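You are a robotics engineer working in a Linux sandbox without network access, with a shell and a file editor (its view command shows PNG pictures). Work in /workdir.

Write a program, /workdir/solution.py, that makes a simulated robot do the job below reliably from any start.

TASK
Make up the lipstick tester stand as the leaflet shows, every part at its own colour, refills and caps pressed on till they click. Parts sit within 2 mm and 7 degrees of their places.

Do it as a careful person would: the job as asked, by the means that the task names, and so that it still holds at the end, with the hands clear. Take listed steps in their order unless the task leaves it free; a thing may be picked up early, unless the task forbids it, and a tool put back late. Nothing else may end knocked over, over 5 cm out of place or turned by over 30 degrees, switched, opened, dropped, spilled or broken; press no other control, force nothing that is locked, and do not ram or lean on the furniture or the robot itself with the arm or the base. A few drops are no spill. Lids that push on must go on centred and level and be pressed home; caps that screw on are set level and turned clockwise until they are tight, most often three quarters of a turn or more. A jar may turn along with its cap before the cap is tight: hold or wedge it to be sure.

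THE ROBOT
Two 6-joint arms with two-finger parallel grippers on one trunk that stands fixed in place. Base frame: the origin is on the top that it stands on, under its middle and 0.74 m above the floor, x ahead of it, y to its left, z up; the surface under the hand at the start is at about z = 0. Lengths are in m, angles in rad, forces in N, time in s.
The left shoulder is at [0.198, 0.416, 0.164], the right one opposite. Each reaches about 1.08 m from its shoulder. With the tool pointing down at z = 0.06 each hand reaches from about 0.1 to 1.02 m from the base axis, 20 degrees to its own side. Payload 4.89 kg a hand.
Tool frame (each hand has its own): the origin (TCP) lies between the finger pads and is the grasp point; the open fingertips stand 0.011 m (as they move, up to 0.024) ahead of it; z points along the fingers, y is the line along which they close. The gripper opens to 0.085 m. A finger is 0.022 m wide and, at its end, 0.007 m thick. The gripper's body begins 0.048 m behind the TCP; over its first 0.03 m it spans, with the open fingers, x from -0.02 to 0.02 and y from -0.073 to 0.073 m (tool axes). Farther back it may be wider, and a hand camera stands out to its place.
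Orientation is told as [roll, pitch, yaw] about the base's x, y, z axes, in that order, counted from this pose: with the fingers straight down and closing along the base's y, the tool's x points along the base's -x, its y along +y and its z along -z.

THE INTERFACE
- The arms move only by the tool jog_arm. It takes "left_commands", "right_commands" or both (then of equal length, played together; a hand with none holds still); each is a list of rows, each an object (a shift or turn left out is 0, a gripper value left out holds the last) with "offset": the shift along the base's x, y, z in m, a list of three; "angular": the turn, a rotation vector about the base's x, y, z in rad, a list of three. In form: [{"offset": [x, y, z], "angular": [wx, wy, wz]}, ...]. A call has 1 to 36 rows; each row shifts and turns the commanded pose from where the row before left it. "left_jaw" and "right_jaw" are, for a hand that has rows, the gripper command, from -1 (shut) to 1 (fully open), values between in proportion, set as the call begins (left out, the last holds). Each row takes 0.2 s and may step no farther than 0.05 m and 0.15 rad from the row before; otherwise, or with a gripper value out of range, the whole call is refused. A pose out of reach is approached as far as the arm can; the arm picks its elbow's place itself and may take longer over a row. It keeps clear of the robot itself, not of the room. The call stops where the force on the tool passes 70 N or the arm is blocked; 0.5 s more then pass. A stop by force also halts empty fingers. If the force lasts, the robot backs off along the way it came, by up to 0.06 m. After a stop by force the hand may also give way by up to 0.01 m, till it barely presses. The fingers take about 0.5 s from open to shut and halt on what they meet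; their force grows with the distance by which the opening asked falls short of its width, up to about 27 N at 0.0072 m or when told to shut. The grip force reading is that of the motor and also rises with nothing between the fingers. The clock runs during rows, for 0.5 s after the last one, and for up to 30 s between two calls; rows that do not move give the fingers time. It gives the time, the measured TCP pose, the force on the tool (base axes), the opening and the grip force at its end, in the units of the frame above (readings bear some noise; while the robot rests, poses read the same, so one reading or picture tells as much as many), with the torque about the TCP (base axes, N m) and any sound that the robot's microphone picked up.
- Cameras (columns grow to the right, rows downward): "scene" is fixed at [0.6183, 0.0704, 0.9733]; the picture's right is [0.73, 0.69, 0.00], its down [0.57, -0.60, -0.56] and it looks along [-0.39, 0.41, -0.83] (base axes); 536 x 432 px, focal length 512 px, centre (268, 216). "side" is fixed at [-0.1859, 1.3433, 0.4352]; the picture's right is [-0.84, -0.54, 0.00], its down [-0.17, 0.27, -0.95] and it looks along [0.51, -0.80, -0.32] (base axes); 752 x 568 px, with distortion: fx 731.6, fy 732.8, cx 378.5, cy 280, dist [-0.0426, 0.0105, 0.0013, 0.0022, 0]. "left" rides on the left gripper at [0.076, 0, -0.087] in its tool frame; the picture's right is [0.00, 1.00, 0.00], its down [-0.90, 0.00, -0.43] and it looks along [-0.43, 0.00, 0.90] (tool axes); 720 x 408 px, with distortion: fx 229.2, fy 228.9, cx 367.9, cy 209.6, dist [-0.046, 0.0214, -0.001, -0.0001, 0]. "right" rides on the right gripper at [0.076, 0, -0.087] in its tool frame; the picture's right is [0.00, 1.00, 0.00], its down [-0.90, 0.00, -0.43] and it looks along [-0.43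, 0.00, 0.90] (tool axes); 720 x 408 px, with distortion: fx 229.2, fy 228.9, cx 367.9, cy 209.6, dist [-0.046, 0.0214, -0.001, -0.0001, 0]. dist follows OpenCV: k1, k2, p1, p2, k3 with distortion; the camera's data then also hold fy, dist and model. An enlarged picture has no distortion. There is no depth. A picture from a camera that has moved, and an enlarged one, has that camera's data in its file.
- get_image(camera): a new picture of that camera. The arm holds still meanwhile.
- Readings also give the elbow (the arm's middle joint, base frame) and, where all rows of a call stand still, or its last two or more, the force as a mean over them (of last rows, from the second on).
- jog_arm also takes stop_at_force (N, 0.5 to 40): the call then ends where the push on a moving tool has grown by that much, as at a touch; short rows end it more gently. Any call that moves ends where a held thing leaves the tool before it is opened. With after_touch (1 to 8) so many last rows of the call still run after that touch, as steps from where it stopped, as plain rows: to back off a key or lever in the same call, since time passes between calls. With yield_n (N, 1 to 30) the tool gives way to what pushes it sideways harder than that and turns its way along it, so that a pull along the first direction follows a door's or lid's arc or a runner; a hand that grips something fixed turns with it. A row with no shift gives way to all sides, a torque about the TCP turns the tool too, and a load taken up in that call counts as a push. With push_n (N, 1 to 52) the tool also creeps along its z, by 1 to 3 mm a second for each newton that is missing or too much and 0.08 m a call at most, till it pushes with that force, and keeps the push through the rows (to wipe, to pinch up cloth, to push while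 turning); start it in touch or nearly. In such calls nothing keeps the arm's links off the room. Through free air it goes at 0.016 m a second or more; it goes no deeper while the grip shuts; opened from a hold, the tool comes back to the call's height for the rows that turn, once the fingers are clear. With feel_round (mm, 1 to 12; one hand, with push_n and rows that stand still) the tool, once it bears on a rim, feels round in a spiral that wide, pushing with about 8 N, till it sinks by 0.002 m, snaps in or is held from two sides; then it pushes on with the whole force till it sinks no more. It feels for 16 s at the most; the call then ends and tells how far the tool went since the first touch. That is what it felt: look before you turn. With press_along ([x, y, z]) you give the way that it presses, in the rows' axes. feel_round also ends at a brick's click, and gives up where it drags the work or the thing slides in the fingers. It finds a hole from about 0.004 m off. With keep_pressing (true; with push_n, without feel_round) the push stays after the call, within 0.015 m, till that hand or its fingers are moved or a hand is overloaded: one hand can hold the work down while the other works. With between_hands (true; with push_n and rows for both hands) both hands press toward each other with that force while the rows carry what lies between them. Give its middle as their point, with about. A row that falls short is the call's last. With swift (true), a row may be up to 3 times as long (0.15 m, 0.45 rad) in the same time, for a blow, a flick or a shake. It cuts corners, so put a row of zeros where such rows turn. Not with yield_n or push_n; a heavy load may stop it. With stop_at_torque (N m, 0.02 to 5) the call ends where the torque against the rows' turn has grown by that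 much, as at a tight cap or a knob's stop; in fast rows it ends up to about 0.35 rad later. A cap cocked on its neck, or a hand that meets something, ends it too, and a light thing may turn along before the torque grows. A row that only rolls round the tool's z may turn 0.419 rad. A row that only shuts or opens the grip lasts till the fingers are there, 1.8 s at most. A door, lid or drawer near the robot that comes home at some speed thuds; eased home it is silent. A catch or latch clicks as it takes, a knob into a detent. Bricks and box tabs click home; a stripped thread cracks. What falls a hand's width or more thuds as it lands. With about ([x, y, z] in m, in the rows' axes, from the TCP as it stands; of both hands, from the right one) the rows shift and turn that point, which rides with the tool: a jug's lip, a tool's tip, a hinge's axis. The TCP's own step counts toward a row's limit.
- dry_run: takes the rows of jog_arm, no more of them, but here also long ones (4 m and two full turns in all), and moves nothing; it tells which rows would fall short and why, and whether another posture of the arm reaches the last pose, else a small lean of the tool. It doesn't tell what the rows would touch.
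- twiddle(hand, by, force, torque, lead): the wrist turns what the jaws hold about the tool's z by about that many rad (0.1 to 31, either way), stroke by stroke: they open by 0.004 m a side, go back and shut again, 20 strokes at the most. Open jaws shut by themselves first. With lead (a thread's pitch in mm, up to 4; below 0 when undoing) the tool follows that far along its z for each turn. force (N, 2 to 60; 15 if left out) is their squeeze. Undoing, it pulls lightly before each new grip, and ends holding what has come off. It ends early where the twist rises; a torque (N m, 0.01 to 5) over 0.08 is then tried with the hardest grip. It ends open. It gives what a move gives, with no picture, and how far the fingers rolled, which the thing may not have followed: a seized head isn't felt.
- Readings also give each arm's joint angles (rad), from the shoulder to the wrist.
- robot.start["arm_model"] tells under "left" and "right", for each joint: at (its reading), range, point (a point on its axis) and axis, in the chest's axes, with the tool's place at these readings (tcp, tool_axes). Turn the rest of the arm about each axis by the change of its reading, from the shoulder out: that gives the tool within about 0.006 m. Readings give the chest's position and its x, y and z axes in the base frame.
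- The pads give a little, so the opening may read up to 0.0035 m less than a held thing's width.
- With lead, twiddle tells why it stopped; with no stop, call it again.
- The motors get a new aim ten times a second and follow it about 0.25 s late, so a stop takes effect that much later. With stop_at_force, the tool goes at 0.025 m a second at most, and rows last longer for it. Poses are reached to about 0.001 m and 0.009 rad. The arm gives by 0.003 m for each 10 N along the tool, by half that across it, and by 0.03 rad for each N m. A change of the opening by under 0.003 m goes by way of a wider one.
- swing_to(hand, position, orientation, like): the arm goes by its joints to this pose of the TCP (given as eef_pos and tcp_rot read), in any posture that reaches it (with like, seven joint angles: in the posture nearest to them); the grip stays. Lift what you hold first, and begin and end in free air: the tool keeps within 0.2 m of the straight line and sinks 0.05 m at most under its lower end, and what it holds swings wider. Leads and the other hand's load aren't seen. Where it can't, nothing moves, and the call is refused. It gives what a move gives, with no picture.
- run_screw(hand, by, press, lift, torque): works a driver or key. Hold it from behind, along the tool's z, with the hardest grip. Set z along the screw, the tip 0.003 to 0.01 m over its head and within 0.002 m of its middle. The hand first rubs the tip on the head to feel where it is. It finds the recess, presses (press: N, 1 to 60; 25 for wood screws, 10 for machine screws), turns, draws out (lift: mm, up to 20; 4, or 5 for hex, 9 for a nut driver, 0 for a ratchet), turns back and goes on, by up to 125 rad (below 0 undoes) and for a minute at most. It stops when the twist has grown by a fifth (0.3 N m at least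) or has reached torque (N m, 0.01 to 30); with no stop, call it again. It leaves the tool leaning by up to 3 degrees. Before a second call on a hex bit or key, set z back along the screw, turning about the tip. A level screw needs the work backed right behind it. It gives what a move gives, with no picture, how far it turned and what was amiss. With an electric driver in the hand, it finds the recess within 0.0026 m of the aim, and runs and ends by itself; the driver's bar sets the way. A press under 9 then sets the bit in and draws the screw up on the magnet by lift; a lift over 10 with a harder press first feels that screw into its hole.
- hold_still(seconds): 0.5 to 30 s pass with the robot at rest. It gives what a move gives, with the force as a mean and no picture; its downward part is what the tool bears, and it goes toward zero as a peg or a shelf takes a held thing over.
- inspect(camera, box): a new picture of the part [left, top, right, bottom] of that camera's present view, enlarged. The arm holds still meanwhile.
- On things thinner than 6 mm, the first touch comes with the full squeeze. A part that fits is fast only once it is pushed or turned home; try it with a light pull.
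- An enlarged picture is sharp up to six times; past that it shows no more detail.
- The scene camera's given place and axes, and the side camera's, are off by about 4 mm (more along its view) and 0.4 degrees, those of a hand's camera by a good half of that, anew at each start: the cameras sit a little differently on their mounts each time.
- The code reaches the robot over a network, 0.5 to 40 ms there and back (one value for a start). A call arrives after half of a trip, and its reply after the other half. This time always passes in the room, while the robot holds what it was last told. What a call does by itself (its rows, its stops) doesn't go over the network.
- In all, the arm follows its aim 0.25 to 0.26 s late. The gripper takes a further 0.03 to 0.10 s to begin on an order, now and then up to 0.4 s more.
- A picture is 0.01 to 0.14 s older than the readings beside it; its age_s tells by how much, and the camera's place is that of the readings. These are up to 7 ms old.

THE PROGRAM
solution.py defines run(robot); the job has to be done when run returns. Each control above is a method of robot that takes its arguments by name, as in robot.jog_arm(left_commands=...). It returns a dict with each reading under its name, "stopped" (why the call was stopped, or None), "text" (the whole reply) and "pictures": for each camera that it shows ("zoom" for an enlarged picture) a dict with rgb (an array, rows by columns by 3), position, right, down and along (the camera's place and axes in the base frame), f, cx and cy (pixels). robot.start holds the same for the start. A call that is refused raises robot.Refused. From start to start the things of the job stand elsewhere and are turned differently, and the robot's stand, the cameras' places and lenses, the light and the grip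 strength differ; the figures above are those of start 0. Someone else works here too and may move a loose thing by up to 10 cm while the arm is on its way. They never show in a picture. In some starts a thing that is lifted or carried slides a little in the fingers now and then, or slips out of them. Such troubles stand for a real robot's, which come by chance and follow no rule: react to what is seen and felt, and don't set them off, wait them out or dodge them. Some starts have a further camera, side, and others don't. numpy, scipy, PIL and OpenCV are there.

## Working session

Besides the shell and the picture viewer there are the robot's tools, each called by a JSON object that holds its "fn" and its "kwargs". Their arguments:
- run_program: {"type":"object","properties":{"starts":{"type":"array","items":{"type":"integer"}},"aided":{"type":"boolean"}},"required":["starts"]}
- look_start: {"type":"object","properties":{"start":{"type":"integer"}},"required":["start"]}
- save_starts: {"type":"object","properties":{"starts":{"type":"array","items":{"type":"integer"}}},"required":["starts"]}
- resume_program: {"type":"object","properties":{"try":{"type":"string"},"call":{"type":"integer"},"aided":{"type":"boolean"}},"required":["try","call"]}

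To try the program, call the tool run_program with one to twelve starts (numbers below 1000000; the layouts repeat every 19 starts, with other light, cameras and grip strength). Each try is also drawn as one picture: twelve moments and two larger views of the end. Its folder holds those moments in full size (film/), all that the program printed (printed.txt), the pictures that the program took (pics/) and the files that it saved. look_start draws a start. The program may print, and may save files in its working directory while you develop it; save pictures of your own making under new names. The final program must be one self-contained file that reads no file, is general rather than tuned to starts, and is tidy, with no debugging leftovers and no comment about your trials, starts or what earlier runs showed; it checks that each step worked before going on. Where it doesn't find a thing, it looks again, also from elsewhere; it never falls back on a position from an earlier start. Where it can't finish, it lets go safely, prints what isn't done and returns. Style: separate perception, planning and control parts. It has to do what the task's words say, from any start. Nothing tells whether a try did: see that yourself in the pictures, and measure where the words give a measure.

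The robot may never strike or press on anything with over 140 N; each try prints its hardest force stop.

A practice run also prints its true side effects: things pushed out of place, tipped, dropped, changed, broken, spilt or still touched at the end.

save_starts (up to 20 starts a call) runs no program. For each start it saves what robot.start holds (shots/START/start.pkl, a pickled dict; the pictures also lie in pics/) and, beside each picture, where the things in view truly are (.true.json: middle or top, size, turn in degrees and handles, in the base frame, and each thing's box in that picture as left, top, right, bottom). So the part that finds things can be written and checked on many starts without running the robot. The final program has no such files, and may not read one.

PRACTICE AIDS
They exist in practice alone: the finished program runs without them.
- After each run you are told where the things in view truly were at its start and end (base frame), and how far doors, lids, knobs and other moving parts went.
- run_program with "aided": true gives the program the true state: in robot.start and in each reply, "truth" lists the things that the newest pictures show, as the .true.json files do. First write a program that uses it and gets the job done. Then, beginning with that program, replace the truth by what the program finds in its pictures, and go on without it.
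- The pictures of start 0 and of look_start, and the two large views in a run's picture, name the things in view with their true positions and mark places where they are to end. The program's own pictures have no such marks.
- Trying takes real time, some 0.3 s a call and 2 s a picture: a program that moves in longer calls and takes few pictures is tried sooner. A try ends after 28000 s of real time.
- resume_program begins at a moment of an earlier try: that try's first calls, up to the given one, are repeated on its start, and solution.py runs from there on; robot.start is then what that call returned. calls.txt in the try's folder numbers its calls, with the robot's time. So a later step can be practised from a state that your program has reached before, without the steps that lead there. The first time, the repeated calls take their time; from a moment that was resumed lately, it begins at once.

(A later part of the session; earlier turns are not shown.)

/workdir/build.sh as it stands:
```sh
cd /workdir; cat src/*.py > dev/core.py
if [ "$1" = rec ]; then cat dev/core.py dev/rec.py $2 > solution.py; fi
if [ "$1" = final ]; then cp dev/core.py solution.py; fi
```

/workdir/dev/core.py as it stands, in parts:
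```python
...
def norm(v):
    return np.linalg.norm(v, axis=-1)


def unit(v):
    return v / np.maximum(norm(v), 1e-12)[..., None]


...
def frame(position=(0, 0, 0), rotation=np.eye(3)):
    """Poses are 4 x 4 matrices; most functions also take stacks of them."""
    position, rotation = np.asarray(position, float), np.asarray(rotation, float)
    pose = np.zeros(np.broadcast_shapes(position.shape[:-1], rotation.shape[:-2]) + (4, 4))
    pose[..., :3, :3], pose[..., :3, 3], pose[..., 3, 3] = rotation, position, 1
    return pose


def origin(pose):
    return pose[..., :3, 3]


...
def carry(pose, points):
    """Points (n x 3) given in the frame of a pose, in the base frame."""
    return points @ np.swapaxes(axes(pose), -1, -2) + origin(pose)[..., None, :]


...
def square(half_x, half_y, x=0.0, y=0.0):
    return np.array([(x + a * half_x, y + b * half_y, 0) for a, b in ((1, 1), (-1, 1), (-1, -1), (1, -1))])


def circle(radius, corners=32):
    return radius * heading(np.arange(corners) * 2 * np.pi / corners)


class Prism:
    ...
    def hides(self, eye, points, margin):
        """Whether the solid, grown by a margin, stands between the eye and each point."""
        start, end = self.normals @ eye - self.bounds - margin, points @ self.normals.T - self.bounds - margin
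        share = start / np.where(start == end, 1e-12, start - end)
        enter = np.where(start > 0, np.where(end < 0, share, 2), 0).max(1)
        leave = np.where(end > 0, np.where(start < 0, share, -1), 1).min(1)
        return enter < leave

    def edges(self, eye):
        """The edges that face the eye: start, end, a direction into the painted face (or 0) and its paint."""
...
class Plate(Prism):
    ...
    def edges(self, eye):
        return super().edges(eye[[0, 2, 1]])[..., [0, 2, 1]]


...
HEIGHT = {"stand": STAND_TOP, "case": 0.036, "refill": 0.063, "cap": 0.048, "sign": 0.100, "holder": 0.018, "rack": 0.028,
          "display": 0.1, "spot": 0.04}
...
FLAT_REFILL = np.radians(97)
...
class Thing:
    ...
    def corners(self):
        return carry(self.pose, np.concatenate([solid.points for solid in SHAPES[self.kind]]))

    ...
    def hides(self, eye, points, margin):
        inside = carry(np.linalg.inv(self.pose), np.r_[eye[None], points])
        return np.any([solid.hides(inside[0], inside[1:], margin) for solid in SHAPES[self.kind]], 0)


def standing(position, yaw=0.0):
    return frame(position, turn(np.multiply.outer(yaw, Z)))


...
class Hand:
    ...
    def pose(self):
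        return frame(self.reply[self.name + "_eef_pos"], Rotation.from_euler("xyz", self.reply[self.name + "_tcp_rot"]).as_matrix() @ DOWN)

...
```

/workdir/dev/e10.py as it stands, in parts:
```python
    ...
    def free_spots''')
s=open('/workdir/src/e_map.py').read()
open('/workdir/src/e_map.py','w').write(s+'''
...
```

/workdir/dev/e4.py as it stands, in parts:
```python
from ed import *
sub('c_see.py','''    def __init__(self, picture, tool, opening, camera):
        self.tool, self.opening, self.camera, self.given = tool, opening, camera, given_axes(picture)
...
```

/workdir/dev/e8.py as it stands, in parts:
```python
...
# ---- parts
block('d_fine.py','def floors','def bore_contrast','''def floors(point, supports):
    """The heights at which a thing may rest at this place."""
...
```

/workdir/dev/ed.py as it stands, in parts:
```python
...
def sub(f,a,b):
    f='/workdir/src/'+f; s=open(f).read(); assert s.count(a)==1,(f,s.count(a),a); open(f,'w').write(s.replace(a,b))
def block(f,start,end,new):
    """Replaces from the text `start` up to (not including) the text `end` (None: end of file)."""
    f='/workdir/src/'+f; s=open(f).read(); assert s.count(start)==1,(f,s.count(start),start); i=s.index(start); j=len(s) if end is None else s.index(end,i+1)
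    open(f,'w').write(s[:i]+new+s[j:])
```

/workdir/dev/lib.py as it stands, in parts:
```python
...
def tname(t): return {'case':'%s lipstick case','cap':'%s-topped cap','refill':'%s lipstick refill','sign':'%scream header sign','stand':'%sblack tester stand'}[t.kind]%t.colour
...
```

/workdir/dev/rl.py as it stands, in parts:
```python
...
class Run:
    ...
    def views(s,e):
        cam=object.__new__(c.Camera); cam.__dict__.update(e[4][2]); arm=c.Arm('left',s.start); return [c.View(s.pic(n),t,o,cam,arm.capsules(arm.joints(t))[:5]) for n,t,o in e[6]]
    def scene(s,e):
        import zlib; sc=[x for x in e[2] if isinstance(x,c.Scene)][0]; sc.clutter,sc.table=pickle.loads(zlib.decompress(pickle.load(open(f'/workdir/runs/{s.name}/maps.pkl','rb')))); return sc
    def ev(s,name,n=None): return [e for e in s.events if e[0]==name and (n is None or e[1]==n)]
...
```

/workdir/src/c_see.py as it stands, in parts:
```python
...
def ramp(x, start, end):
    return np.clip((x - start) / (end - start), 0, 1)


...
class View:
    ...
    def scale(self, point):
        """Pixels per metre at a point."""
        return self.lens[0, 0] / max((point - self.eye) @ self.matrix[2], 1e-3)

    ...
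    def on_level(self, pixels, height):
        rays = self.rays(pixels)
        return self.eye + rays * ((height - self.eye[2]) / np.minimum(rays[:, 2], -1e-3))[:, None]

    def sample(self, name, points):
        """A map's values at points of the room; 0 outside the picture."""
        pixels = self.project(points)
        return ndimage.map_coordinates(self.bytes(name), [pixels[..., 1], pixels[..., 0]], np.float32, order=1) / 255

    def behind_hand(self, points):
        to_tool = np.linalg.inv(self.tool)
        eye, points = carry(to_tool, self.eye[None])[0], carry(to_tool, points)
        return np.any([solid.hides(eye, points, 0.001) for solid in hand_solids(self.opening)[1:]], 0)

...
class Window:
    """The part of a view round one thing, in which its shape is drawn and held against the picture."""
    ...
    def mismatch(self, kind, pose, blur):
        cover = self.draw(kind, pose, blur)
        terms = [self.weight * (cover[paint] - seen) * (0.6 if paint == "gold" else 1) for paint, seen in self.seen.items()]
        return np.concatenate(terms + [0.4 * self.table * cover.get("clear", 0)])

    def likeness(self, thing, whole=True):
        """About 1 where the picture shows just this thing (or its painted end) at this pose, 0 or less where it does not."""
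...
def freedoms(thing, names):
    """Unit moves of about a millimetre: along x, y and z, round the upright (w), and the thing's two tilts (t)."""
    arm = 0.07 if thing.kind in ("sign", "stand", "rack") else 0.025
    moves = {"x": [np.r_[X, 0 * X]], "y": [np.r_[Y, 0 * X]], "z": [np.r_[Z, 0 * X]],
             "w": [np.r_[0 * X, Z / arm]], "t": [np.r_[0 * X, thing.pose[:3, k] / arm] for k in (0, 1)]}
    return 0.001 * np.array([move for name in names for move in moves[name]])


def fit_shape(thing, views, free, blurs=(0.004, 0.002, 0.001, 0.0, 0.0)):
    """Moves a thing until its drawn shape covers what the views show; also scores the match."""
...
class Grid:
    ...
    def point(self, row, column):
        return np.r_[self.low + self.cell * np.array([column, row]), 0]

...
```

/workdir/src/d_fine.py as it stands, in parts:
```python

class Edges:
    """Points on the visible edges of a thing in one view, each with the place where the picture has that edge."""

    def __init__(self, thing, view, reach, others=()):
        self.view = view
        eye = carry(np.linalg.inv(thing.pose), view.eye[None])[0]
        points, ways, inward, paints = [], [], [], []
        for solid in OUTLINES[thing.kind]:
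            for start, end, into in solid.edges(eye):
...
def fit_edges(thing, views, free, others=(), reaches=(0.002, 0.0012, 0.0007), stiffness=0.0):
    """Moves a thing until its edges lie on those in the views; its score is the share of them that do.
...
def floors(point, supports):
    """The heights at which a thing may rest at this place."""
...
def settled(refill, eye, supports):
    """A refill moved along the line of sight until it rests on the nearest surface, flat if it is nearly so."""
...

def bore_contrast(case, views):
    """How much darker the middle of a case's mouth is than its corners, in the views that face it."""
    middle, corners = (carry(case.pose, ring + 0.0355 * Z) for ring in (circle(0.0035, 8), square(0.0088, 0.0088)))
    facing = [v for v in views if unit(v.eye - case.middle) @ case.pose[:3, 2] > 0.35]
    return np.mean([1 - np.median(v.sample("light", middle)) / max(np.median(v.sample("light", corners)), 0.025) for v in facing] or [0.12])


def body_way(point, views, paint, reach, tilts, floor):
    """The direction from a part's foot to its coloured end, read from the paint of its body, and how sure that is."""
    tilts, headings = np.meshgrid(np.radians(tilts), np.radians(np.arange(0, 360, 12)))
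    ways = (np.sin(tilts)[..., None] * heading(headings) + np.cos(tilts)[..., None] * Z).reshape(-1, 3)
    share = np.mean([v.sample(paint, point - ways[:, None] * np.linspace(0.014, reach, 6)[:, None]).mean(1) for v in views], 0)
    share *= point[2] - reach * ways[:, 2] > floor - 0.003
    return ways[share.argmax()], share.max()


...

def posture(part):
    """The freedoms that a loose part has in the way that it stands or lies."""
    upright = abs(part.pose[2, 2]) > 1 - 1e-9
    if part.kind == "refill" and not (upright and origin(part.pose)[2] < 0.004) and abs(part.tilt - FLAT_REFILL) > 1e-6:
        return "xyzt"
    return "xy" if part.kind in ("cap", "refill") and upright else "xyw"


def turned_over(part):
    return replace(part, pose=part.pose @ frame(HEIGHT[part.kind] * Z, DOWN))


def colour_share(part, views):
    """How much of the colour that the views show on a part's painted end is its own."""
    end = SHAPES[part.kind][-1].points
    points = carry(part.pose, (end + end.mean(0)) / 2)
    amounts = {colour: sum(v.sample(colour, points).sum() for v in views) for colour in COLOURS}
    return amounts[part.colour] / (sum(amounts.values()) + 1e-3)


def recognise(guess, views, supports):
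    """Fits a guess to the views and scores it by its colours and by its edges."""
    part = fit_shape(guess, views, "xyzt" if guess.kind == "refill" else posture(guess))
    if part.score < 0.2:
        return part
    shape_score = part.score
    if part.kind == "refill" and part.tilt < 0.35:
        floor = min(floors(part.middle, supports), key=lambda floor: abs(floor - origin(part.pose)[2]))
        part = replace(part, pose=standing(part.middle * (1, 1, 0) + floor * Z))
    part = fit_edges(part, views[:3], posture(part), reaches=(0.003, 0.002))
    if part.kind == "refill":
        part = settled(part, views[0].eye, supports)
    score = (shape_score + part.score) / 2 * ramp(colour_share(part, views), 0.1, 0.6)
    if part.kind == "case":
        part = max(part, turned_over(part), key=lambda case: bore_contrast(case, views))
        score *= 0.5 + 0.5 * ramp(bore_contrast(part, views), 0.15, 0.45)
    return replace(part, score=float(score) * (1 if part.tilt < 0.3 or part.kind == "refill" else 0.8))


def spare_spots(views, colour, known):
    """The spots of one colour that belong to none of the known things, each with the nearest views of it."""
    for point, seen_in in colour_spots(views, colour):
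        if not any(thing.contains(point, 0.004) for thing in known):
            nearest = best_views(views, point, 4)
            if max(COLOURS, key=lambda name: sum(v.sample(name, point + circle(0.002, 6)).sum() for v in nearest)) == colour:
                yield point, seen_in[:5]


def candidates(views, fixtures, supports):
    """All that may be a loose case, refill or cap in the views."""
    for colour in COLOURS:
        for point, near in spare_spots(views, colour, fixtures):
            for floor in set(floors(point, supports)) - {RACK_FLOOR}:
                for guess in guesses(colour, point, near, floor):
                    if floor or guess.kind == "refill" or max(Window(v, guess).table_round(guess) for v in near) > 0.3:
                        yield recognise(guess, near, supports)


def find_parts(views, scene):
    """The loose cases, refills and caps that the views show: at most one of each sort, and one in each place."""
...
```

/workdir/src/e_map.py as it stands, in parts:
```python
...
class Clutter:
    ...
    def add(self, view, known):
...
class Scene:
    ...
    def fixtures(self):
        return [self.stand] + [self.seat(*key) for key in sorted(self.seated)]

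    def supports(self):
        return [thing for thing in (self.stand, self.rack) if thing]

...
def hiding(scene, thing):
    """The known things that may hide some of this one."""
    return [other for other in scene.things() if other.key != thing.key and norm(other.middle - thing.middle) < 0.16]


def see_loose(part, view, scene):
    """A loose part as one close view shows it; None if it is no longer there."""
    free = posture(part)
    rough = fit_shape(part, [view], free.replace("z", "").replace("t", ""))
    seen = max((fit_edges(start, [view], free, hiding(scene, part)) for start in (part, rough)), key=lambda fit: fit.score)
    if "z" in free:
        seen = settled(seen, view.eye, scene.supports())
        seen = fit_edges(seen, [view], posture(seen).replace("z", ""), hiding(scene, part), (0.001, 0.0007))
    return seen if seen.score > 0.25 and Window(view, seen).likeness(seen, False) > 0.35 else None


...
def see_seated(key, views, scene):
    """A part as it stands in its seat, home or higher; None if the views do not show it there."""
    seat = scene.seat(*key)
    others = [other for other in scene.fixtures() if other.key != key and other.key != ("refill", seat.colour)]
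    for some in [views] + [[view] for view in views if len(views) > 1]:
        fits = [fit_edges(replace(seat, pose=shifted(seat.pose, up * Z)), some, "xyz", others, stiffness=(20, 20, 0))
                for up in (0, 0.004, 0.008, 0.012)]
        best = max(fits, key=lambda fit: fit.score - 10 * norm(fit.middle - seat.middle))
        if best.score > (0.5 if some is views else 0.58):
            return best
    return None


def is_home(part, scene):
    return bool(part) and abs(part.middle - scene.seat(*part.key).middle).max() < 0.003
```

```bash
cd /workdir; cat src/h_job*
```

```text
SURVEY_RINGS = ((0.30, 0.24, np.linspace(110, -85, 8)), (0.48, 0.30, np.linspace(-72, 75, 7)))
FAR_RING = (0.70, 0.30, (-48, -62))
PRESSES = (5, 12, 17, 24)
MOST_SETBACKS = 9


class Job:
    """The steps of the leaflet, each checked by eye and by feel."""

    def __init__(self, robot):
        self.hand, self.idle = Hand(robot, "left"), Hand(robot, "right")
        self.scene, self.others = None, TRUNK
        self.held, self.in_hand = None, None
        self.lost, self.setbacks, self.doubts, self.moves = set(), Counter(), Counter(), Counter()

    # ----- Looking

    def park_idle_arm(self):
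        """Raises the right arm out of the left one's way."""
        last = np.r_[PARKED, self.idle.q[5]]
        first = np.r_[self.idle.q[0], last[1:3], last[2] + 0.6, last[4:]]
        self.idle.swing(*self.idle.arm.links(np.array([first, last]))["pose"])
        self.others = TRUNK + self.idle.arm.capsules(self.idle.q)

    def ring_views(self, ring, earlier=()):
        """Views from a circle round the arm's base, as far as it lies over the table and can be reached."""
        reach, height, azimuths = ring
        views = []
        for azimuth in np.radians(azimuths):
            pose = survey_pose(self.hand.arm.base, reach, azimuth, height)
            below = origin(pose) * (1, 1, 0) + circle(0.08, 12)
            if self.scene:
                if not self.scene.table[footprint(below)].any() or not self.try_to_go(pose):
                    continue
            elif not earlier or max(view.sample("table", below).mean() for view in earlier) > 0.2:
                self.hand.swing(pose)
            else:
                continue
            views.append(self.hand.view())
        return views

    def views_of(self, thing, count, height, zoom=False):
        """Views of a thing from several sides."""
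        poses = self.planner(thing.key).viewpoints(thing, self.hand.opening, self.hand.q, count, height, self.load())
        return [self.hand.view(thing.corners if zoom else None) for pose in poses if self.try_to_go(pose)]

    def first_survey(self):
        """Finds the stand, the parts and the clutter, and calibrates the camera on the stand."""
        camera, base = self.hand.camera, self.hand.arm.base
        views = self.ring_views(SURVEY_RINGS[0])
        camera.balance(views)
        views += self.ring_views(SURVEY_RINGS[1], views)
        stand, colours = find_stand(views)
        if not stand:
            views += self.ring_views(FAR_RING, views)
            stand, colours = find_stand(views)
        if not stand:
            raise Trouble("the stand is not to be seen")
        stand = calibrate(camera, stand, best_views(views, stand.middle, 6))
        self.scene = survey_scene(views, stand, colours, [base, self.idle.arm.base])
        places = [(part.middle - base)[:2] for part in self.scene.loose.values()]
        if len(places) < sum(map(len, STEPS)) or any(norm(place) > 0.56 and place[1] < 0 for place in places):
            views += self.ring_views(FAR_RING)
            self.scene = survey_scene(views, stand, colours, [base, self.idle.arm.base])
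        close = self.views_of(stand, 3, 0.17, zoom=True)
        if all(see_stand(view, self.scene) for view in close):
            self.scene.stand = calibrate(camera, stand, close + best_views(views, stand.middle, 3))
        else:
            self.find_stand_again()

    def find_stand_again(self):
        """Looks down on the stand; tells whether it has moved."""
        last = self.scene.stand
        for count in (1, 3):
            stand = locate_stand(self.views_of(last, count, 0.24), self.scene)
            if stand:
                self.scene.stand = stand
                self.scene.stand = see_stand(self.hand.view(stand.corners), self.scene, self.held and self.carried) or stand
                return norm(stand.corners - last.corners).max() > 0.003
        raise Trouble("the stand is not to be seen")

    def finds(self, key, views, enough):
        """Notes the loose parts that some views show; tells whether this one is among them."""
        if len(views) < 2:
            return False
        found = [find_sign(views)] if key[0] == "sign" else find_parts(views, self.scene)
        found = [part for part in found if part and part.score > (enough if part.key == key else 0.5)]
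        self.scene.note(found)
        return any(part.key == key for part in found)

    def search(self, key):
        """Looks for a part round where it was, then all over the table, and closely at all that may be it."""
        scene, last = self.scene, self.scene.loose.get(key)
        for everywhere in (False, True) if last else (True,):
            views = sum(map(self.ring_views, (*SURVEY_RINGS, FAR_RING)), []) if everywhere else self.views_of(last, 4, 0.2)
            if len(views) < 2:
                continue
            scene.stand = locate_stand(views, scene) or scene.stand
            if key[0] == "refill":
                scene.rack = find_rack(views) or scene.rack
            if self.finds(key, views, 0.55):
                return
            if everywhere or norm(last.middle - scene.seat(*key).middle) < 0.1:
                seated = see_seated(key, self.stand_views(), scene)
                if seated:
                    return scene.note([seated])
            for spot in leads(key, views, scene)[:3]:
                if self.finds(key, self.views_of(spot, 3, 0.125, zoom=True), 0.3):
                    return scene.searched.clear()
                scene.searched.append(spot)
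            if everywhere and self.finds(key, views, 0.25):
                return
        del scene.searched[:-6]
        raise Trouble("a part is not to be seen")

    def stand_views(self):
        """Close views of the stand and of all that is in it."""
        views = self.views_of(replace(self.scene.stand, kind="display"), 3, 0.19, zoom=True)
        seen = [see_stand(view, self.scene) for view in views]
        if not views or not all(seen):
            self.find_stand_again()
            return self.views_of(replace(self.scene.stand, kind="display"), 3, 0.19, zoom=True)
        self.scene.stand = fit_edges(self.scene.stand, views, "xyw", self.scene.fixtures()[1:])
        return views

    def review(self):
        """Looks whether all that was seated is still home; what is not has to be done again."""
        views, good = self.stand_views(), True
        for key in self.scene.topmost():
            seen = see_seated(key, views, self.scene)
            if not is_home(seen, self.scene) and self.doubts[key, "review"] < 2:
                self.doubts[key, "review"] += 1
                self.scene.loose[key] = seen or self.scene.seat(*key)
                self.scene.seated.remove(key)
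                self.lost |= set() if seen else {key}
                good = False
        return good

    # ----- Moving

    def planner(self, key=None):
        return Planner(self.hand.arm, self.others, self.scene, key or (self.held.key if self.held else None))

    @property
    def carried(self):
        """The held part where it is now."""
        return replace(self.held, pose=self.hand.pose @ self.in_hand)

    def load(self):
        return load_points(self.carried, self.hand.pose) if self.held else None

    def try_to_go(self, goal):
        """Travels to a tool pose, if there is a free way."""
        legs = self.planner().route(self.hand.aim, goal, self.hand.opening, self.load())
        if legs:
            arrived = self.hand.travel(legs)
            self.check_grip()
            if not arrived:
                raise Trouble("the arm did not get where it was sent")
        return bool(legs)

    def go(self, goal):
        if not self.try_to_go(goal):
            raise Trouble("there is no free way")

    def check_grip(self):
        """Notes where a part left the fingers, if it has."""
        if self.held and not fills(self.hand.opening, self.carried, self.hand.pose):
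            part, self.held = self.carried, None
            self.scene.loose[part.key] = replace(part, pose=shifted(part.pose, -part.corners[:, 2].min() * Z))
            raise Trouble("the part is not in the fingers")

    def doubt(self, part, why):
        """Gives up an attempt over a doubtful picture; after two of them, a part that searches keep finding is trusted."""
        self.doubts[part.key, why] += 1
        if self.doubts[part.key, why] <= 2 or part.score < 0.45:
            self.scene.rejected += [part] * (part.score < 0.45)
            raise Trouble(why)
        return part

    # ----- Handling

    def approach(self, key):
        """Brings the open fingers before a loose part; gives the part, the tool's pose for the grip, and the plan's last word."""
        hand, part = self.hand, self.scene.loose[key]
        for _ in range(4):
            planner = self.planner(key)
            plan = planner.pressing(part, hand.q) if self.scene.over_seat(part) else planner.transfer(part, hand.q, 8.0 * self.moves[key])[1]
            if plan is None:
                raise Trouble("there is no way to take the part")
            pose, hold, direct = plan
            if abs(hand.opening - hold.opening) > 0.002:
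                hand.set_opening(hold.opening)
            if self.scene.over_seat(part):
                self.go(backed(pose, HOVER))
                return part, pose, direct
            in_sight = planner.sight(backed(pose, HOVER)[None], part)[0] > 0.6
            lookouts = [] if in_sight else planner.viewpoints(part, hand.opening, hand.q, 1, 0.125)
            self.go(lookouts[0] if lookouts else backed(pose, HOVER))
            seen = see_loose(part, hand.view(None if key[0] == "sign" else part.corners), self.scene)
            seen = seen or self.doubt(part, "the part is not where it was")
            self.scene.note([replace(seen, score=part.score)])
            if norm(seen.middle - part.middle) < 0.005 and norm(rotvec(axes(seen.pose) @ axes(part.pose).T)) < 0.15:
                if lookouts:
                    self.go(backed(pose, HOVER))
                return self.scene.loose[key], seen.pose @ np.linalg.inv(part.pose) @ pose, direct
            part = self.scene.loose[key]
        raise Trouble("the part does not hold still")

    def grip(self, part, pose):
        """Closes the fingers on a part and sees how it sits in them; backs off if anything is amiss."""
        hand, opening = self.hand, self.hand.opening
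        hand.shift_to(backed(pose, HOVER - 0.01), SLOW)
        try:
            if not hand.shift_to(backed(pose, 0.008), SLOW, stop_at_force=4) or not hand.shift_to(pose, 2 * CREEP, stop_at_force=4):
                if norm(origin(hand.pose) - origin(pose)) > 0.004:
                    raise Trouble("the fingers met something")
            hand.set_opening(0)
            if not fills(hand.opening, part, hand.pose):
                raise Trouble("the fingers did not close on the part")
            part = clamped(part, hand.pose, hand.opening)
            if self.planner(part.key).sight(hand.pose[None], part)[0] > 0.6:
                part = see_gripped(part, hand.view(part.corners)) or self.doubt(part, "the part is not seen in the fingers")
            self.held, self.in_hand = part, np.linalg.inv(hand.pose) @ part.pose
        except Trouble:
            hand.set_opening(opening)
            hand.shift_to(backed(pose, HOVER), SLOW)
            raise

    def look_at_held(self, view):
        seen = see_held(self.carried, view) or self.carried
        self.in_hand = np.linalg.inv(view.tool) @ seen.pose

    def let_go(self, lift):
        """Opens the fingers a little and draws them straight up."""
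        self.scene.loose[self.held.key] = self.carried
        self.hand.set_opening(max(self.hand.opening, span(self.carried, self.hand.pose)) + AJAR)
        self.held = None
        self.hand.shift_to(shifted(self.hand.aim, 0.015 * Z), SLOW)
        self.hand.shift_to(shifted(self.hand.aim, (lift - 0.015) * Z), GENTLE)

    def set_down(self):
        """Stands or lays the held part on a free spot of the table, or else puts it back where it was."""
        goal = self.held.pose
        if self.held.kind != "sign":
            cost, spot = self.planner().setting_down(self.carried, np.linalg.inv(self.in_hand), self.hand.q)
            goal = spot if np.isfinite(cost) else goal
        self.moves[self.held.key] += 1
        self.go(shifted(goal, 0.04 * Z) @ np.linalg.inv(self.in_hand))
        self.look_at_held(self.hand.view(self.carried.corners))
        pose, part = goal @ np.linalg.inv(self.in_hand), replace(self.held, pose=goal)
        if self.hand.shift_to(shifted(pose, 0.008 * Z), SLOW, stop_at_force=3):
            self.hand.shift_to(shifted(pose, -0.004 * Z), CREEP, stop_at_force=2)
        self.let_go(0.04)
        self.scene.note([part])

    def line_up(self):
        """Brings the held part just over its seat; gives the tool's pose with the part home."""
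        hand, kind, key = self.hand, self.held.kind, self.held.key
        goal, stand_checked = None, False
        for _ in range(8):
            hold = np.linalg.inv(self.in_hand)
            if goal is None:
                (cost, goal), height = self.planner().fitting(self.held, hold, hand.q), SAFE_HEIGHT
                if not np.isfinite(cost):
                    raise Trouble("the part cannot go home in this hold")
            pose = shifted(goal, (height - SEAT[kind]) * Z) @ hold
            if height == SAFE_HEIGHT:
                self.go(pose)
            else:
                hand.shift_to(frame(origin(pose) * (1, 1, 0) + origin(hand.aim)[2] * Z, axes(pose)), SLOW)
                hand.shift_to(pose, SLOW, stop_at_force=4)
                self.check_grip()
            view = hand.view(np.concatenate([self.carried.corners, swatch_middles(self.scene.stand.pose)]))
            self.look_at_held(view)
            stand = see_stand(view, self.scene, self.carried)
            if not stand_checked and (stand is None or stand is self.scene.stand and height == SAFE_HEIGHT):
                stand_checked, goal = not self.find_stand_again(), None
                continue
            self.scene.stand = stand or self.scene.stand
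            goal = nearest_like(self.scene.seat(*key), self.carried.pose)
            change = np.linalg.inv(pose) @ shifted(goal, (height - SEAT[kind]) * Z) @ np.linalg.inv(self.in_hand)
            if norm(origin(change)) > 0.006 or norm(rotvec(axes(change))) > 0.08:
                goal = None
            elif height == SAFE_HEIGHT:
                height = MOUTH[kind] + 0.008
            else:
                hand.shift_to(shifted(goal, (MOUTH[kind] + 0.003 - SEAT[kind]) * Z) @ np.linalg.inv(self.in_hand), 2 * CREEP)
                return goal @ np.linalg.inv(self.in_hand)
        raise Trouble("the part does not line up")

    def press_home(self, home):
        """Lowers the held part into its seat and presses until it is home or clicks; tells whether it did."""
        hand, snaps, felt_round = self.hand, self.held.kind in ("refill", "cap"), False
        hand.clicked, presses = False, list(PRESSES)
        while presses:
            touched = not hand.shift_to(shifted(home, -0.008 * Z), CREEP, stop_at_force=presses.pop(0))
            self.check_grip()
            short = origin(hand.pose)[2] - origin(home)[2]
            if not touched or hand.clicked and snaps or short < 0.003 and not snaps:
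                return touched or hand.clicked
            if short > 0.008:
                if felt_round:
                    return False
                felt_round = True
                hand.feel_round()
                self.check_grip()
                home = frame(origin(hand.pose) * (1, 1, 0) + origin(home)[2] * Z, axes(home))
                presses = list(PRESSES)
            elif not snaps and len(presses) < len(PRESSES) - 1:
                return True
        return True

    def release(self):
        """Lets go of a part in its seat, and sees that it is home."""
        key, scene = self.held.key, self.scene
        self.let_go(0.05 if key[0] in ("cap", "sign") else SAFE_HEIGHT - SEAT[key[0]] - 0.03)
        view = self.hand.view(np.concatenate([scene.seat(*key).corners, swatch_middles(scene.stand.pose)]))
        scene.stand = see_stand(view, scene, scene.seat(*key)) or scene.stand
        seen = see_seated(key, [view], scene)
        if not is_home(seen, scene):
            seen = see_seated(key, self.stand_views(), scene)
        if not is_home(seen, scene) and self.doubts[key, "release"] < 2:
            self.doubts[key, "release"] += 1
            if seen is None:
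                raise Trouble("the part is not in its seat")
            return scene.note([seen])
        scene.seated.add(key)
        del scene.loose[key]

    def bring_home(self, key):
        """One attempt: takes a part, and either presses it home or puts it where it can be taken better."""
        hand = self.hand
        if key in self.lost or key not in self.scene.loose:
            self.search(key)
            self.lost.discard(key)
        part, pose, direct = self.approach(key)
        self.grip(part, pose)
        if self.scene.over_seat(part):
            self.press_home(shifted(hand.aim, (SEAT[key[0]] - origin(part.pose)[2]) * Z))
            return self.release()
        hand.shift_to(shifted(hand.aim, rise(part) * Z), SLOW)
        self.check_grip()
        if not direct:
            return self.set_down()
        for _ in range(2):
            if self.press_home(self.line_up()):
                return self.release()
            hand.shift_to(shifted(hand.aim, (MOUTH[key[0]] + 0.02 - origin(self.carried.pose)[2]) * Z), SLOW)
            self.check_grip()
        self.set_down()
        self.review()
        raise Trouble("the part does not go in")

    def empty_hand(self):
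        """After a trouble: puts down what the fingers still hold."""
        for _ in range(2):
            with contextlib.suppress(Trouble):
                if self.held:
                    self.set_down()
        if self.held:
            self.hand.shift_to(shifted(self.hand.aim, -self.carried.corners[:, 2].min() * Z), SLOW, stop_at_force=3)
            self.let_go(0.06)

    def work(self):
        self.park_idle_arm()
        self.first_survey()
        while True:
            key = next_part(self.scene, self.hand.arm.base, self.setbacks)
            if key is None and self.review() or self.setbacks[key] + self.moves[key] // 2 >= MOST_SETBACKS:
                return
            try:
                if key:
                    self.bring_home(key)
            except Trouble:
                self.setbacks[key] += 1
                self.lost.add(key)
                self.empty_hand()


def run(robot):
    job = Job(robot)
    try:
        job.work()
    except Trouble as trouble:
        print("Stopped:", trouble)
    undone = [" ".join(key[::-1]).strip() for step in STEPS for key in step if not job.scene or key not in job.scene.seated]
    print("Not done: " + ", ".join(undone) if undone else "The tester stand is made up.")
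```

```bash
cd /workdir; cat dev/rec.py dev/chaos.py dev/rl.py dev/ed.py dev/lg.sh dev/ev.sh dev/sh.py; ls runs; ls dev
```

```text
# ---- practice recorder
import pickle, time as _time, traceback
LOG, CALLS, TRUTH, EVENTS = [], [], {}, []
def _tn(t): return {'case':'%s lipstick case','cap':'%s-topped cap','refill':'%s lipstick refill','sign':'%scream header sign','stand':'%sblack tester stand'}[t.kind]%t.colour
def _f(v, k=1000, d=1): return '(' + ' '.join(('%.' + str(d) + 'f') % (k * x) for x in v) + ')'
def _log(*a, loud=False):
    line = '#%d %.0fs ' % (len(CALLS), next((x[2]['time'] for x in CALLS[::-1] if 'time' in x[2]), 0)) + ' '.join(map(str, a)); LOG.append(line)
    if loud: print(line)
class _Rec:
    def __init__(self, robot): self.robot, self.start, self.Refused = robot, robot.start, robot.Refused
    def __getattr__(self, name):
        def call(**k):
            r = getattr(self.robot, name)(**k); s = dict(r)
            s['pictures'] = {c: dict(p, rgb=cv2.imencode('.jpg', p['rgb'], [cv2.IMWRITE_JPEG_QUALITY, 98, cv2.IMWRITE_JPEG_SAMPLING_FACTOR, cv2.IMWRITE_JPEG_SAMPLING_FACTOR_444])[1]) for c, p in (r.get('pictures') or {}).items()}
            CALLS.append((name, k, s))
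            for t in r.get('truth', []) or []: TRUTH[t['name']] = t
            if name == 'jog_arm' and (r['stopped'] or r.get('heard') or 'stop_at_force' in k or 'push_n' in k):
                _log('  jog', {a: b for a, b in k.items() if 'commands' not in a}, _f(r['left_eef_pos']), 'F', _f(r['left_force'], 1), 'w%.1f' % (1e3 * r['left_gripper_width']), r.get('heard') or '', (r['stopped'] or '').replace('stopped in row', 'STOP').replace('(left hand): ', '').replace('the force on the tool changed by as much as was asked', 'touch').split(';')[0][:110], [x for x in r if ' ' in x and 'joint' not in x and 'chest' not in x and 'stop' not in x] or '')
            return r
        return call
def _err(t):
    T = TRUTH.get(_tn(t))
    return 'err ' + _f(t.middle - T['centre']) + ' tilt %.0f/%d' % (np.degrees(t.tilt), T['tilt']) if T else ''
def _watch(name, show):
    fn = globals()[name]
    def w(*a, **k):
        r = fn(*a, **k); _log(' ', name, show(r, *a))
        views = [x for y in a for x in (y if isinstance(y, list) else [y]) if isinstance(x, View)]
        if views:
            EVENTS.append((name, len(CALLS), [replace(x, clutter=None, table=None, loose=dict(x.loose), seated=set(x.seated)) if isinstance(x, Scene) else None if isinstance(x, (View, list)) else x for x in a],
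                       r, (views[0].tool, views[0].opening, dict(vars(views[0].camera))), dict(TRUTH), [(v.call, v.tool, v.opening) for v in views]))
        return r
    globals()[name] = w
_vinit = View.__init__
def _vi(self, *a): _vinit(self, *a); self.call = len(CALLS)
View.__init__ = _vi
def _d(r, t): return 'None' if r is None else '%s s%.2f d%s a%s %s' % (r.name, r.score, _f(r.middle - t.middle), _f(rotvec(axes(r.pose) @ axes(t.pose).T), 57.3), _err(r))
for n in ('see_loose', 'see_held', 'see_gripped'): _watch(n, lambda r, p, *a: _d(r, p))
_watch('see_stand', lambda r, v, s, *a: 'same' if r is s.stand else _d(r, s.stand)); _watch('locate_stand', lambda r, v, s: _d(r, s.stand))
_watch('see_seated', lambda r, k, v, s: '%d %s' % (len(v), _d(r, s.seat(*k))))
_ps = lambda ps: '; '.join('%s %.2f %s' % (p.name, p.score, _err(p) or _f(p.middle, 1, 3) + ' t%.0f' % np.degrees(p.tilt)) for p in ps if p)
_watch('find_parts', lambda r, *a: _ps(r)); _watch('find_sign', lambda r, *a: _ps([r]))
def _method(cls, name, show=None, loud=False):
    fn = getattr(cls, name)
    def w(self, *a, **k):
        if not show: _log(name, [x for x in a if isinstance(x, tuple)] or '', loud=loud)
        r = fn(self, *a, **k)
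        if show: _log(' ', name, show(self, r, *a))
        return r
    setattr(cls, name, w)
for n in ('bring_home', 'line_up', 'press_home', 'release', 'review', 'stand_views', 'find_stand_again', 'set_down', 'search'): _method(Job, n)
_method(Hand, 'feel_round', loud=True)
_method(Planner, 'transfer', lambda s, r, p, *a: 'c%.1f' % r[0] + (' lean %.0f doubt %.1f direct %s' % (r[1][1].lean, r[1][1].doubt, r[1][2]) if r[1] else ''))
def _surveyed(s, r):
    import zlib; pickle.dump(zlib.compress(pickle.dumps((s.scene.clutter, s.scene.table))), open('maps.pkl', 'wb'))
    return 'cam %s %s' % (_f(s.hand.camera.offset - s.hand.camera.told), _f(s.hand.camera.twist))
_method(Job, 'first_survey', _surveyed)
def _tinit(self, *a): Exception.__init__(self, *a); _log('TROUBLE', *a, loud=sum('TROUBLE' in l for l in LOG) < 5)
Trouble.__init__ = _tinit
_run = run
def run(robot):
    t0 = _time.process_time()
    try: _run(_Rec(robot))
    except Exception: print(traceback.format_exc()[-900:])
    finally:
        import resource; _log('end cpu %.0f rss %d' % (_time.process_time() - t0, resource.getrusage(0).ru_maxrss // 1024), loud=True); open('log.txt', 'w').write('\n'.join(LOG) + '\n')
        def plain(x):
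            if isinstance(x, (Thing, Scene)): return (type(x).__name__, {k: plain(v) for k, v in vars(x).items()})
            if isinstance(x, dict): return {k: plain(v) for k, v in x.items()}
            return type(x)(plain(v) for v in x) if isinstance(x, (list, tuple)) else x
        pickle.dump(dict(calls=CALLS, events=plain(EVENTS), start=dict(robot.start)), open('rec.pkl', 'wb'))
_watch('leads', lambda r, k, v, s: ' '.join(_f(origin(x.pose)[:2], 1, 3) for x in r[:6]) + ' | true ' + str([(TRUTH[n]['centre'], TRUTH[n]['tilt']) for n in TRUTH if n == _tn(Thing(*k, None))]))

# ---- practice only: drops on purpose
_P, _KINDS = 0.55, ('case', 'refill', 'cap')
_rng = np.random.default_rng(); _drops = Counter()
_go = Job.try_to_go
def _chaos_go(self, goal):
    if self.held and self.held.kind in _KINDS and _drops[self.held.key] < 2 and self.__dict__.get('_last') is not self.held:
        self._last = self.held
        legs = self.planner().route(self.hand.aim, goal, self.hand.opening, self.load())
        if legs and _rng.random() < _P:
            _drops[self.held.key] += 1; rows = []
            for k, leg in enumerate(legs): rows += self.hand.rows_along(leg, FAST if k == 1 else GENTLE) + [{}]
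            n = int(_rng.integers(3, len(rows) + 1)); self.hand.play(rows[:n])
            self.hand.play((rows[n:] + [{}, {}])[:2], left_jaw=float(2 * (self.hand.opening + 0.012) / FULL_OPENING - 1)); self.hand.set_opening(0); self.hand.aim = self.hand.pose
            _log('DROP', self.held.name, n, len(rows), _f(self.carried.middle, 1, 3)); self.check_grip()
    return _go(self, goal)
Job.try_to_go = _chaos_go
import sys,pickle,cv2,glob,numpy as np
sys.path.insert(0,'/workdir'); sys.path.insert(0,'/workdir/dev')
import core as c
from lib import overlay,tname,mont
def unplain(x):
    if isinstance(x,tuple) and len(x)==2 and x[0] in('Thing','Scene') and isinstance(x[1],dict):
        f={k:unplain(v) for k,v in x[1].items()}; o=object.__new__(getattr(c,x[0])); o.__dict__.update(f); return o
    if isinstance(x,dict): return {k:unplain(v) for k,v in x.items()}
    return type(x)(unplain(v) for v in x) if isinstance(x,(list,tuple)) else x
def decode(p): return cv2.imread(p['file'])[...,::-1].copy() if 'file' in p else cv2.imdecode(p['rgb'],1)
class Run:
    def __init__(s,name):
        s.name=name
        d=pickle.load(open(glob.glob(f'/workdir/runs/{name}*/rec.pkl')[0] if not name[-1].isdigit() else f'/workdir/runs/{name}/rec.pkl','rb')); s.calls,s.start=d['calls'],d['start']; s.events=unplain(d['events'])
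        F=sorted(glob.glob(f'/workdir/runs/{name}/pics/*.png')); F=[f for f in F if not f.split('/')[-1].startswith('000')]
        P=[p for _,_,r in s.calls for p in r['pictures'].values()]
        if len(F)==len(P):
            for f,p in zip(F,P): p['file']=f
    def pic(s,n,cam=None):
        P=s.calls[n-1][2]['pictures']; p=dict(P[cam] if cam else list(P.values())[0]); p['rgb']=decode(p); return p
    def view(s,e):
        cam=object.__new__(c.Camera); cam.__dict__.update(e[4][2]); return c.View(s.pic(e[1]),e[4][0],e[4][1],cam)
    def views(s,e):
        cam=object.__new__(c.Camera); cam.__dict__.update(e[4][2]); arm=c.Arm('left',s.start); return [c.View(s.pic(n),t,o,cam,arm.capsules(arm.joints(t))[:5]) for n,t,o in e[6]]
    def scene(s,e):
        import zlib; sc=[x for x in e[2] if isinstance(x,c.Scene)][0]; sc.clutter,sc.table=pickle.loads(zlib.decompress(pickle.load(open(f'/workdir/runs/{s.name}/maps.pkl','rb')))); return sc
    def ev(s,name,n=None): return [e for e in s.events if e[0]==name and (n is None or e[1]==n)]
class Done(Exception): pass
class Fake:
    """Plays the recorded replies back, whatever is asked."""
    def __init__(s,R,upto): s.R,s.n,s.upto,s.start=R,0,upto,R.start
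    class Refused(Exception): pass
    def __getattr__(s,name):
        def call(**k):
            if s.n>=s.upto: raise Done()
            n,_,r=s.R.calls[s.n]; s.n+=1
            if n!=name: raise Done('diverged at %d: %s/%s'%(s.n,name,n))
            return dict(r,pictures={a:dict(p,rgb=decode(p)) for a,p in r['pictures'].items()})
        return call
def replay(name,upto,mod=c):
    R=Run(name); job=mod.Job(Fake(R,upto))
    try: job.work()
    except (Done,mod.Trouble) as e: print("done",e)
    return R,job
import re
def sub(f,a,b):
    f='/workdir/src/'+f; s=open(f).read(); assert s.count(a)==1,(f,s.count(a),a); open(f,'w').write(s.replace(a,b))
def block(f,start,end,new):
    """Replaces from the text `start` up to (not including) the text `end` (None: end of file)."""
    f='/workdir/src/'+f; s=open(f).read(); assert s.count(start)==1,(f,s.count(start),start); i=s.index(start); j=len(s) if end is None else s.index(end,i+1)
    open(f,'w').write(s[:i]+new+s[j:])
#!/bin/sh
# lg.sh RUN FROM TO : log lines in a range of calls
awk -v a=$2 -v b=$3 '{n=substr($1,2)+0; if(n>=a&&n<=b) print}' /workdir/runs/$1/log.txt | sed "s/{'stop_at_force': \([0-9.]*\)}/f\1/; s/  */ /g; s/ tilt / t/" | cut -c1-${4:-170}
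#!/bin/sh
# ev.sh RUN FROM TO : the main events only
sh /workdir/dev/lg.sh $1 $2 $3 ${4:-210} | grep -E 'DROP|TROUBLE|find_parts|find_sign|leads|transfer|bring_home|set_down|see_loose|see_gripped|see_seated|feel_round $|leant|slide' | sed 's/bring_home/>>/; s/ a([^)]*)//'
from rl import *
# sh.py run:call ... : shows the recorded events with overlays
ims=[]
for a in sys.argv[2:]:
    n,ks=a.split(':'); R=Run(n)
    for k in map(int,ks.split(',')):
        es=[e for e in R.events if e[1]==k]
        if es:
            v=R.view(es[0]); th=[e[3] for e in es if isinstance(e[3],c.Thing)]
            im=overlay(v,th) if th else (255*(v.rgb[...,::-1]/255.)**.7).astype('u1')
        else: im=(255*(R.pic(k)['rgb'][...,::-1]/255.)**.7).astype('u1')
        im=np.ascontiguousarray(im); cv2.putText(im,'%s #%d'%(n[9:],k),(4,22),0,.7,(0,255,255),2); ims.append(im)
cols=int(sys.argv[1]); mont(ims,'/workdir/v/a.png',cols,w=min(720,1290//cols))
002_start0
003_start0
005_start0
006_start0
007_start0
008_start0
009_start0
009_start1
009_start2
009_start3
009_start4
009_start5
009_start6
009_start7
009_start8
009_start9
010_start10
010_start11
010_start12
010_start13
010_start14
010_start15
010_start16
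010_start17
010_start18
010_start7
011_start11
011_start2
011_start9
012_start0
012_start1
012_start10
012_start11
012_start12
012_start3
012_start4
012_start5
012_start6
012_start7
012_start8
012_start9
013_start0
013_start1
013_start12
013_start6
013_start7
015_start21
015_start22
015_start28
a.txt
b.txt
c1.py
c2.py
c3.py
c4.py
chaos.py
col.pkl
core.py
db.py
e1.py
e10.py
e2.py
e3.py
e4.py
e5.py
e6.py
e7.py
e8.py
e9.py
ed.py
ev.sh
f1.py
f2.py
f3.py
h0.py
h1.py
h2.py
h3.py
held.pkl
lg.sh
lib.py
m1.py
m2.py
m3.py
mkscenes.py
o1.txt
o2.txt
p1.py
pk.py
pl1.py
pl2.py
rec.py
rl.py
s1.py
s2.py
s3.py
scenes.pkl
sh.py
sl.py
survey_run.py
t0.py
t1.py
t_kin.py
tr.py
v1.py
```

```bash
cd /workdir/dev; cat > /tmp/e.py <<'EOF'
import sys; sys.path.insert(0,'/workdir/dev')
from ed import *
block('d_fine.py','def bore_contrast','def body_way','''def bore_contrast(case, views, others=()):
    """How much darker the middle of a case's mouth is than its corners, in the views that face it."""
    points = carry(case.pose, np.r_[circle(0.0035, 8), square(0.0088, 0.0088)] + 0.0355 * Z)
    contrasts = []
    for view in views:
        hidden = view.behind_hand(points).any() or any(other.hides(view.eye, points, 0.001).any() for other in others)
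        if unit(view.eye - case.middle) @ case.pose[:3, 2] > 0.35 and not hidden:
            light = view.sample("light", points)
            contrasts.append(1 - np.median(light[:8]) / max(np.median(light[8:]), 0.025))
    return np.mean(contrasts) if contrasts else FAINTEST_BORE


def mouth_found(part, views, others=()):
    """A part as it is; a case turned end for end if the views show that its mouth is at the other end."""
    if part.kind != "case":
        return part
    return max(part, turned_over(part), key=lambda case: bore_contrast(case, views, others))


''')
sub('d_fine.py','class Edges:','''FAINTEST_BORE, CLOSE_SCALE = 0.13, 1500


class Edges:''')
sub('d_fine.py','''def posture(part):
    """The freedoms that a loose part has in the way that it stands or lies."""
    upright = abs(part.pose[2, 2]) > 1 - 1e-9
    if part.kind == "refill" and not (upright and origin(part.pose)[2] < 0.004) and abs(part.tilt - FLAT_REFILL) > 1e-6:
        return "xyzt"
    return "xy" if part.kind in ("cap", "refill") and upright else "xyw"
''','''def posture(part):
    """The freedoms that a loose part has in the way that it stands, lies or leans."""
    upright, level = abs(part.pose[2, 2]) > 1 - 1e-9, abs(part.pose[2, 2]) < 1e-9
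    if part.kind == "refill" and not (upright and origin(part.pose)[2] < 0.004) and abs(part.tilt - FLAT_REFILL) > 1e-6:
        return "xyzt"
    if part.kind in ("case", "cap") and not upright and not level:
        return "xy"
    return "xy" if part.kind in ("cap", "refill") and upright else "xyw"
''')
block('d_fine.py','def recognise','def spare_spots','''def recognise(guess, views, supports):
    """Fits a guess to the views and scores it by its colours and by its edges.

    From afar, what is not upright or shows no bore may as well be something else, and scores less.
    """
    part = fit_shape(guess, views, "xyzt" if guess.kind == "refill" else posture(guess))
    if part.score < 0.2:
        return part
    shape_score = part.score
    if part.kind == "refill" and part.tilt < 0.35:
        floor = min(floors(part.middle, supports), key=lambda floor: abs(floor - origin(part.pose)[2]))
        part = replace(part, pose=standing(part.middle * (1, 1, 0) + floor * Z))
    part = fit_edges(part, views[:3], posture(part), reaches=(0.003, 0.002))
    part = settled(part, views[0].eye, supports) if part.kind == "refill" else mouth_found(part, views)
    score = (shape_score + part.score) / 2 * ramp(colour_share(part, views), 0.1, 0.6)
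    if views[0].scale(part.middle) < CLOSE_SCALE and part.kind != "refill":
        score *= 1 if part.tilt < 0.3 else 0.8
        score *= 0.5 + 0.5 * ramp(bore_contrast(part, views), 0.15, 0.45) if part.kind == "case" else 1
    return replace(part, score=float(score))


def leaning(kind, colour, point, views):
    """A case or cap that may lean in any way, fitted round a spot of its colour in close views."""
    turns = Rotation.random(250 if kind == "case" else 120, random_state=0).as_matrix()
    reach = HEIGHT[kind] / 2 if kind == "case" else HEIGHT[kind] - 0.002
    starts = [Thing(kind, colour, frame(point - reach * way[:, 2], way)) for way in turns if point[2] - reach * way[2, 2] > 0]
    windows = [Window(view, Thing(kind, colour, standing(point - reach * Z)), 0.03) for view in views]
    starts.sort(key=lambda part: sum(norm(window.mismatch(kind, part.pose, 0.002)) ** 2 for window in windows))
    free, fits = "xyzts" if kind == "case" else "xyzt", []
    for start in starts[:5]:
        rough = fit_shape(start, views, free, (0.003, 0.002, 0.002, 0.001, 0.001, 0.0, 0.0))
        if rough.score > 0.2:
            part = mouth_found(fit_edges(rough, views, free, reaches=(0.003, 0.002, 0.002)), views)
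            fits.append(replace(part, score=(rough.score + part.score) / 2 * ramp(colour_share(part, views), 0.1, 0.6) - 0.06))
    return [part for part in fits if part.corners[:, 2].min() > -0.002]


''')
sub('d_fine.py','''                        yield recognise(guess, near, supports)
''','''                        yield recognise(guess, near, supports)
            if near[0].scale(point) > CLOSE_SCALE:
                yield from leaning("case", colour, point, near) + leaning("cap", colour, point, near)
''')
sub('c_see.py','''    """Unit moves of about a millimetre: along x, y and z, round the upright (w), and the thing's two tilts (t)."""''',
'''    """Unit moves of about a millimetre: along x, y and z, round the upright (w), the thing's two tilts (t) and its spin (s)."""''')
sub('c_see.py','''"t": [np.r_[0 * X, thing.pose[:3, k] / arm] for k in (0, 1)]}''','''"t": [np.r_[0 * X, thing.pose[:3, k] / arm] for k in (0, 1)],
             "s": [np.r_[0 * X, thing.pose[:3, 2] / (arm / 2)]]}''')
sub('e_map.py','''    return seen if seen.score > 0.25 and Window(view, seen).likeness(seen, False) > 0.35 else None
''','''    there = seen.score > 0.25 and Window(view, seen).likeness(seen, False) > 0.35
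    return mouth_found(seen, [view], hiding(scene, part)) if there else None
''')
sub('e_map.py','''            return best
    return None
''','''            return mouth_found(best, some, others)
    return None
''')
sub('e_map.py','''    return bool(part) and abs(''','''    return bool(part) and part.tilt < 0.1 and abs(''')
EOF
python /tmp/e.py && sh ../build.sh && cat > s4.py <<'EOF'
from rl import *
import time
# close looks again, against the truth
for n in sys.argv[1:]:
    R=Run(n)
    for e in R.ev('find_parts'):
        if len(e[6])>3 or len(e[6])<2: continue
        V=R.views(e); sc=R.scene(e); t=time.time()
        P=[p for p in c.candidates(V,sc.fixtures(),sc.supports()) if p.score>0.25 and p.key not in sc.seated]; P.sort(key=lambda p:-p.score)
        seen=set(); print(n,e[1],'%.1fs'%(time.time()-t),'scale %d'%V[0].scale(V[0].on_level(V[0].size[None]/2,0.01)[0]))
        for p in P:
            lean=abs(p.pose[2,2])<1-1e-9 and abs(p.pose[2,2])>1e-9 and p.kind!='refill'
            if (p.key,lean) in seen: continue
            seen.add((p.key,lean)); T=e[5].get(tname(p))
            print('   ',p.name,'L' if lean else ' ','%.2f'%p.score,np.round(1e3*(p.middle-T['centre']),1) if T else '', 't%.0f/%s'%(np.degrees(p.tilt),T and T['tilt']))
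EOF
OMP_NUM_THREADS=1 python s4.py 015_start21 015_start22 015_start28 2>&1 | head -120
```

```text
015_start21 63 9.2s scale 2504
    orange case   0.90 [ 0.3 -0.7  0. ] t180/0
    orange cap   0.73 [0.  0.3 0. ] t0/0
    red case   0.71 [0.5 0.5 0. ] t90/90
    red case L 0.66 [ 0.4  0.5 -0.2] t89/90
    orange cap L 0.44 [ 3.9 -7.7  2.6] t28/0
    orange case L 0.42 [ 3.7 19.1 17. ] t131/0
    purple case L 0.41 [-3.8  1.6  3.9] t15/0
    red cap L 0.37 [ -58.4 -159.7   25.2] t133/0
    pink cap L 0.34 [-159.8  171.1   79.3] t116/0
    purple case   0.33 [-2.6  0.3  0. ] t0/0
    purple cap L 0.31 [-180.7  121.7    2.4] t81/0
015_start21 70 0.1s scale 2630
015_start21 116 0.1s scale 2510
015_start22 111 3.1s scale 2451
    pink case L 0.60 [ 0.4 -0.1  0.9] t46/46
    pink case   0.51 [-0.2  1.9  4. ] t90/46
015_start22 117 0.1s scale 2574
015_start22 124 0.1s scale 2475
015_start22 218 4.4s scale 2471
    orange case L 0.78 [ 0.2  0.  -1.2] t92/90
    orange case   0.77 [-0.5  0.4  0. ] t90/90
    red case   0.77 [-0.5 -0.1  0. ] t0/0
    red case L 0.72 [-0.5  0.  -0.5] t1/0
    purple cap L 0.32 [ 170.3 -183.4   16.1] t164/0
015_start22 306 2.0s scale 2583
    pink case L 0.78 [ 0.2 -0.7  0.1] t47/46
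    pink case   0.53 [ 0.5 -2.7  4. ] t90/46
015_start22 312 0.1s scale 2577
015_start22 319 0.1s scale 2470
015_start22 365 4.1s scale 2578
    pink case   0.58 [-0.6  1.2  4. ] t90/46
    pink case L 0.45 [-1.1  2.1  5.9] t91/46
    purple cap L 0.34 [-206.4 -196.1   -0.2] t67/0
    purple cap   0.31 [-216.5 -146.3   12.5] t90/0
015_start22 435 2.0s scale 2476
    purple refill   0.74 [ 0.  -0.1 -0.6] t97/97
015_start28 63 3.6s scale 2459
    orange case L 0.82 [0.2 0.3 0.9] t1/0
    orange case   0.79 [0.5 0.5 0. ] t0/0
    purple case   0.70 [-0.2 -0.4  0. ] t90/90
    purple case L 0.62 [-0.4 -1.  -0.4] t90/90
015_start28 69 0.1s scale 2520
015_start28 76 0.1s scale 2573
015_start28 142 4.3s scale 2446
    orange case L 0.80 [0.3 0.2 0.4] t1/0
    orange case   0.77 [0.4 0.4 0. ] t0/0
    purple case   0.64 [-0.1  0.   0. ] t90/90
    purple case L 0.60 [ 0.  -1.  -0.3] t90/90
015_start28 148 0.1s scale 2447
015_start28 154 0.1s scale 3600
015_start28 200 0.1s scale 2449
015_start28 287 2.1s scale 2512
    pink case L 0.80 [ 0.   0.  -1.3] t115/116
    pink case   0.59 [-0.8 -0.2  3. ] t90/116
015_start28 293 0.1s scale 2578
015_start28 299 0.1s scale 2578
015_start28 366 5.8s scale 3806
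    orange case   0.88 [-0.1 -0.7  0. ] t0/0
    pink case   0.70 [0.7 0.6 0. ] t90/90
    pink case L 0.64 [ 0.6  0.3 -0.4] t91/90
    orange case L 0.56 [1.2 2.7 1. ] t10/0
```

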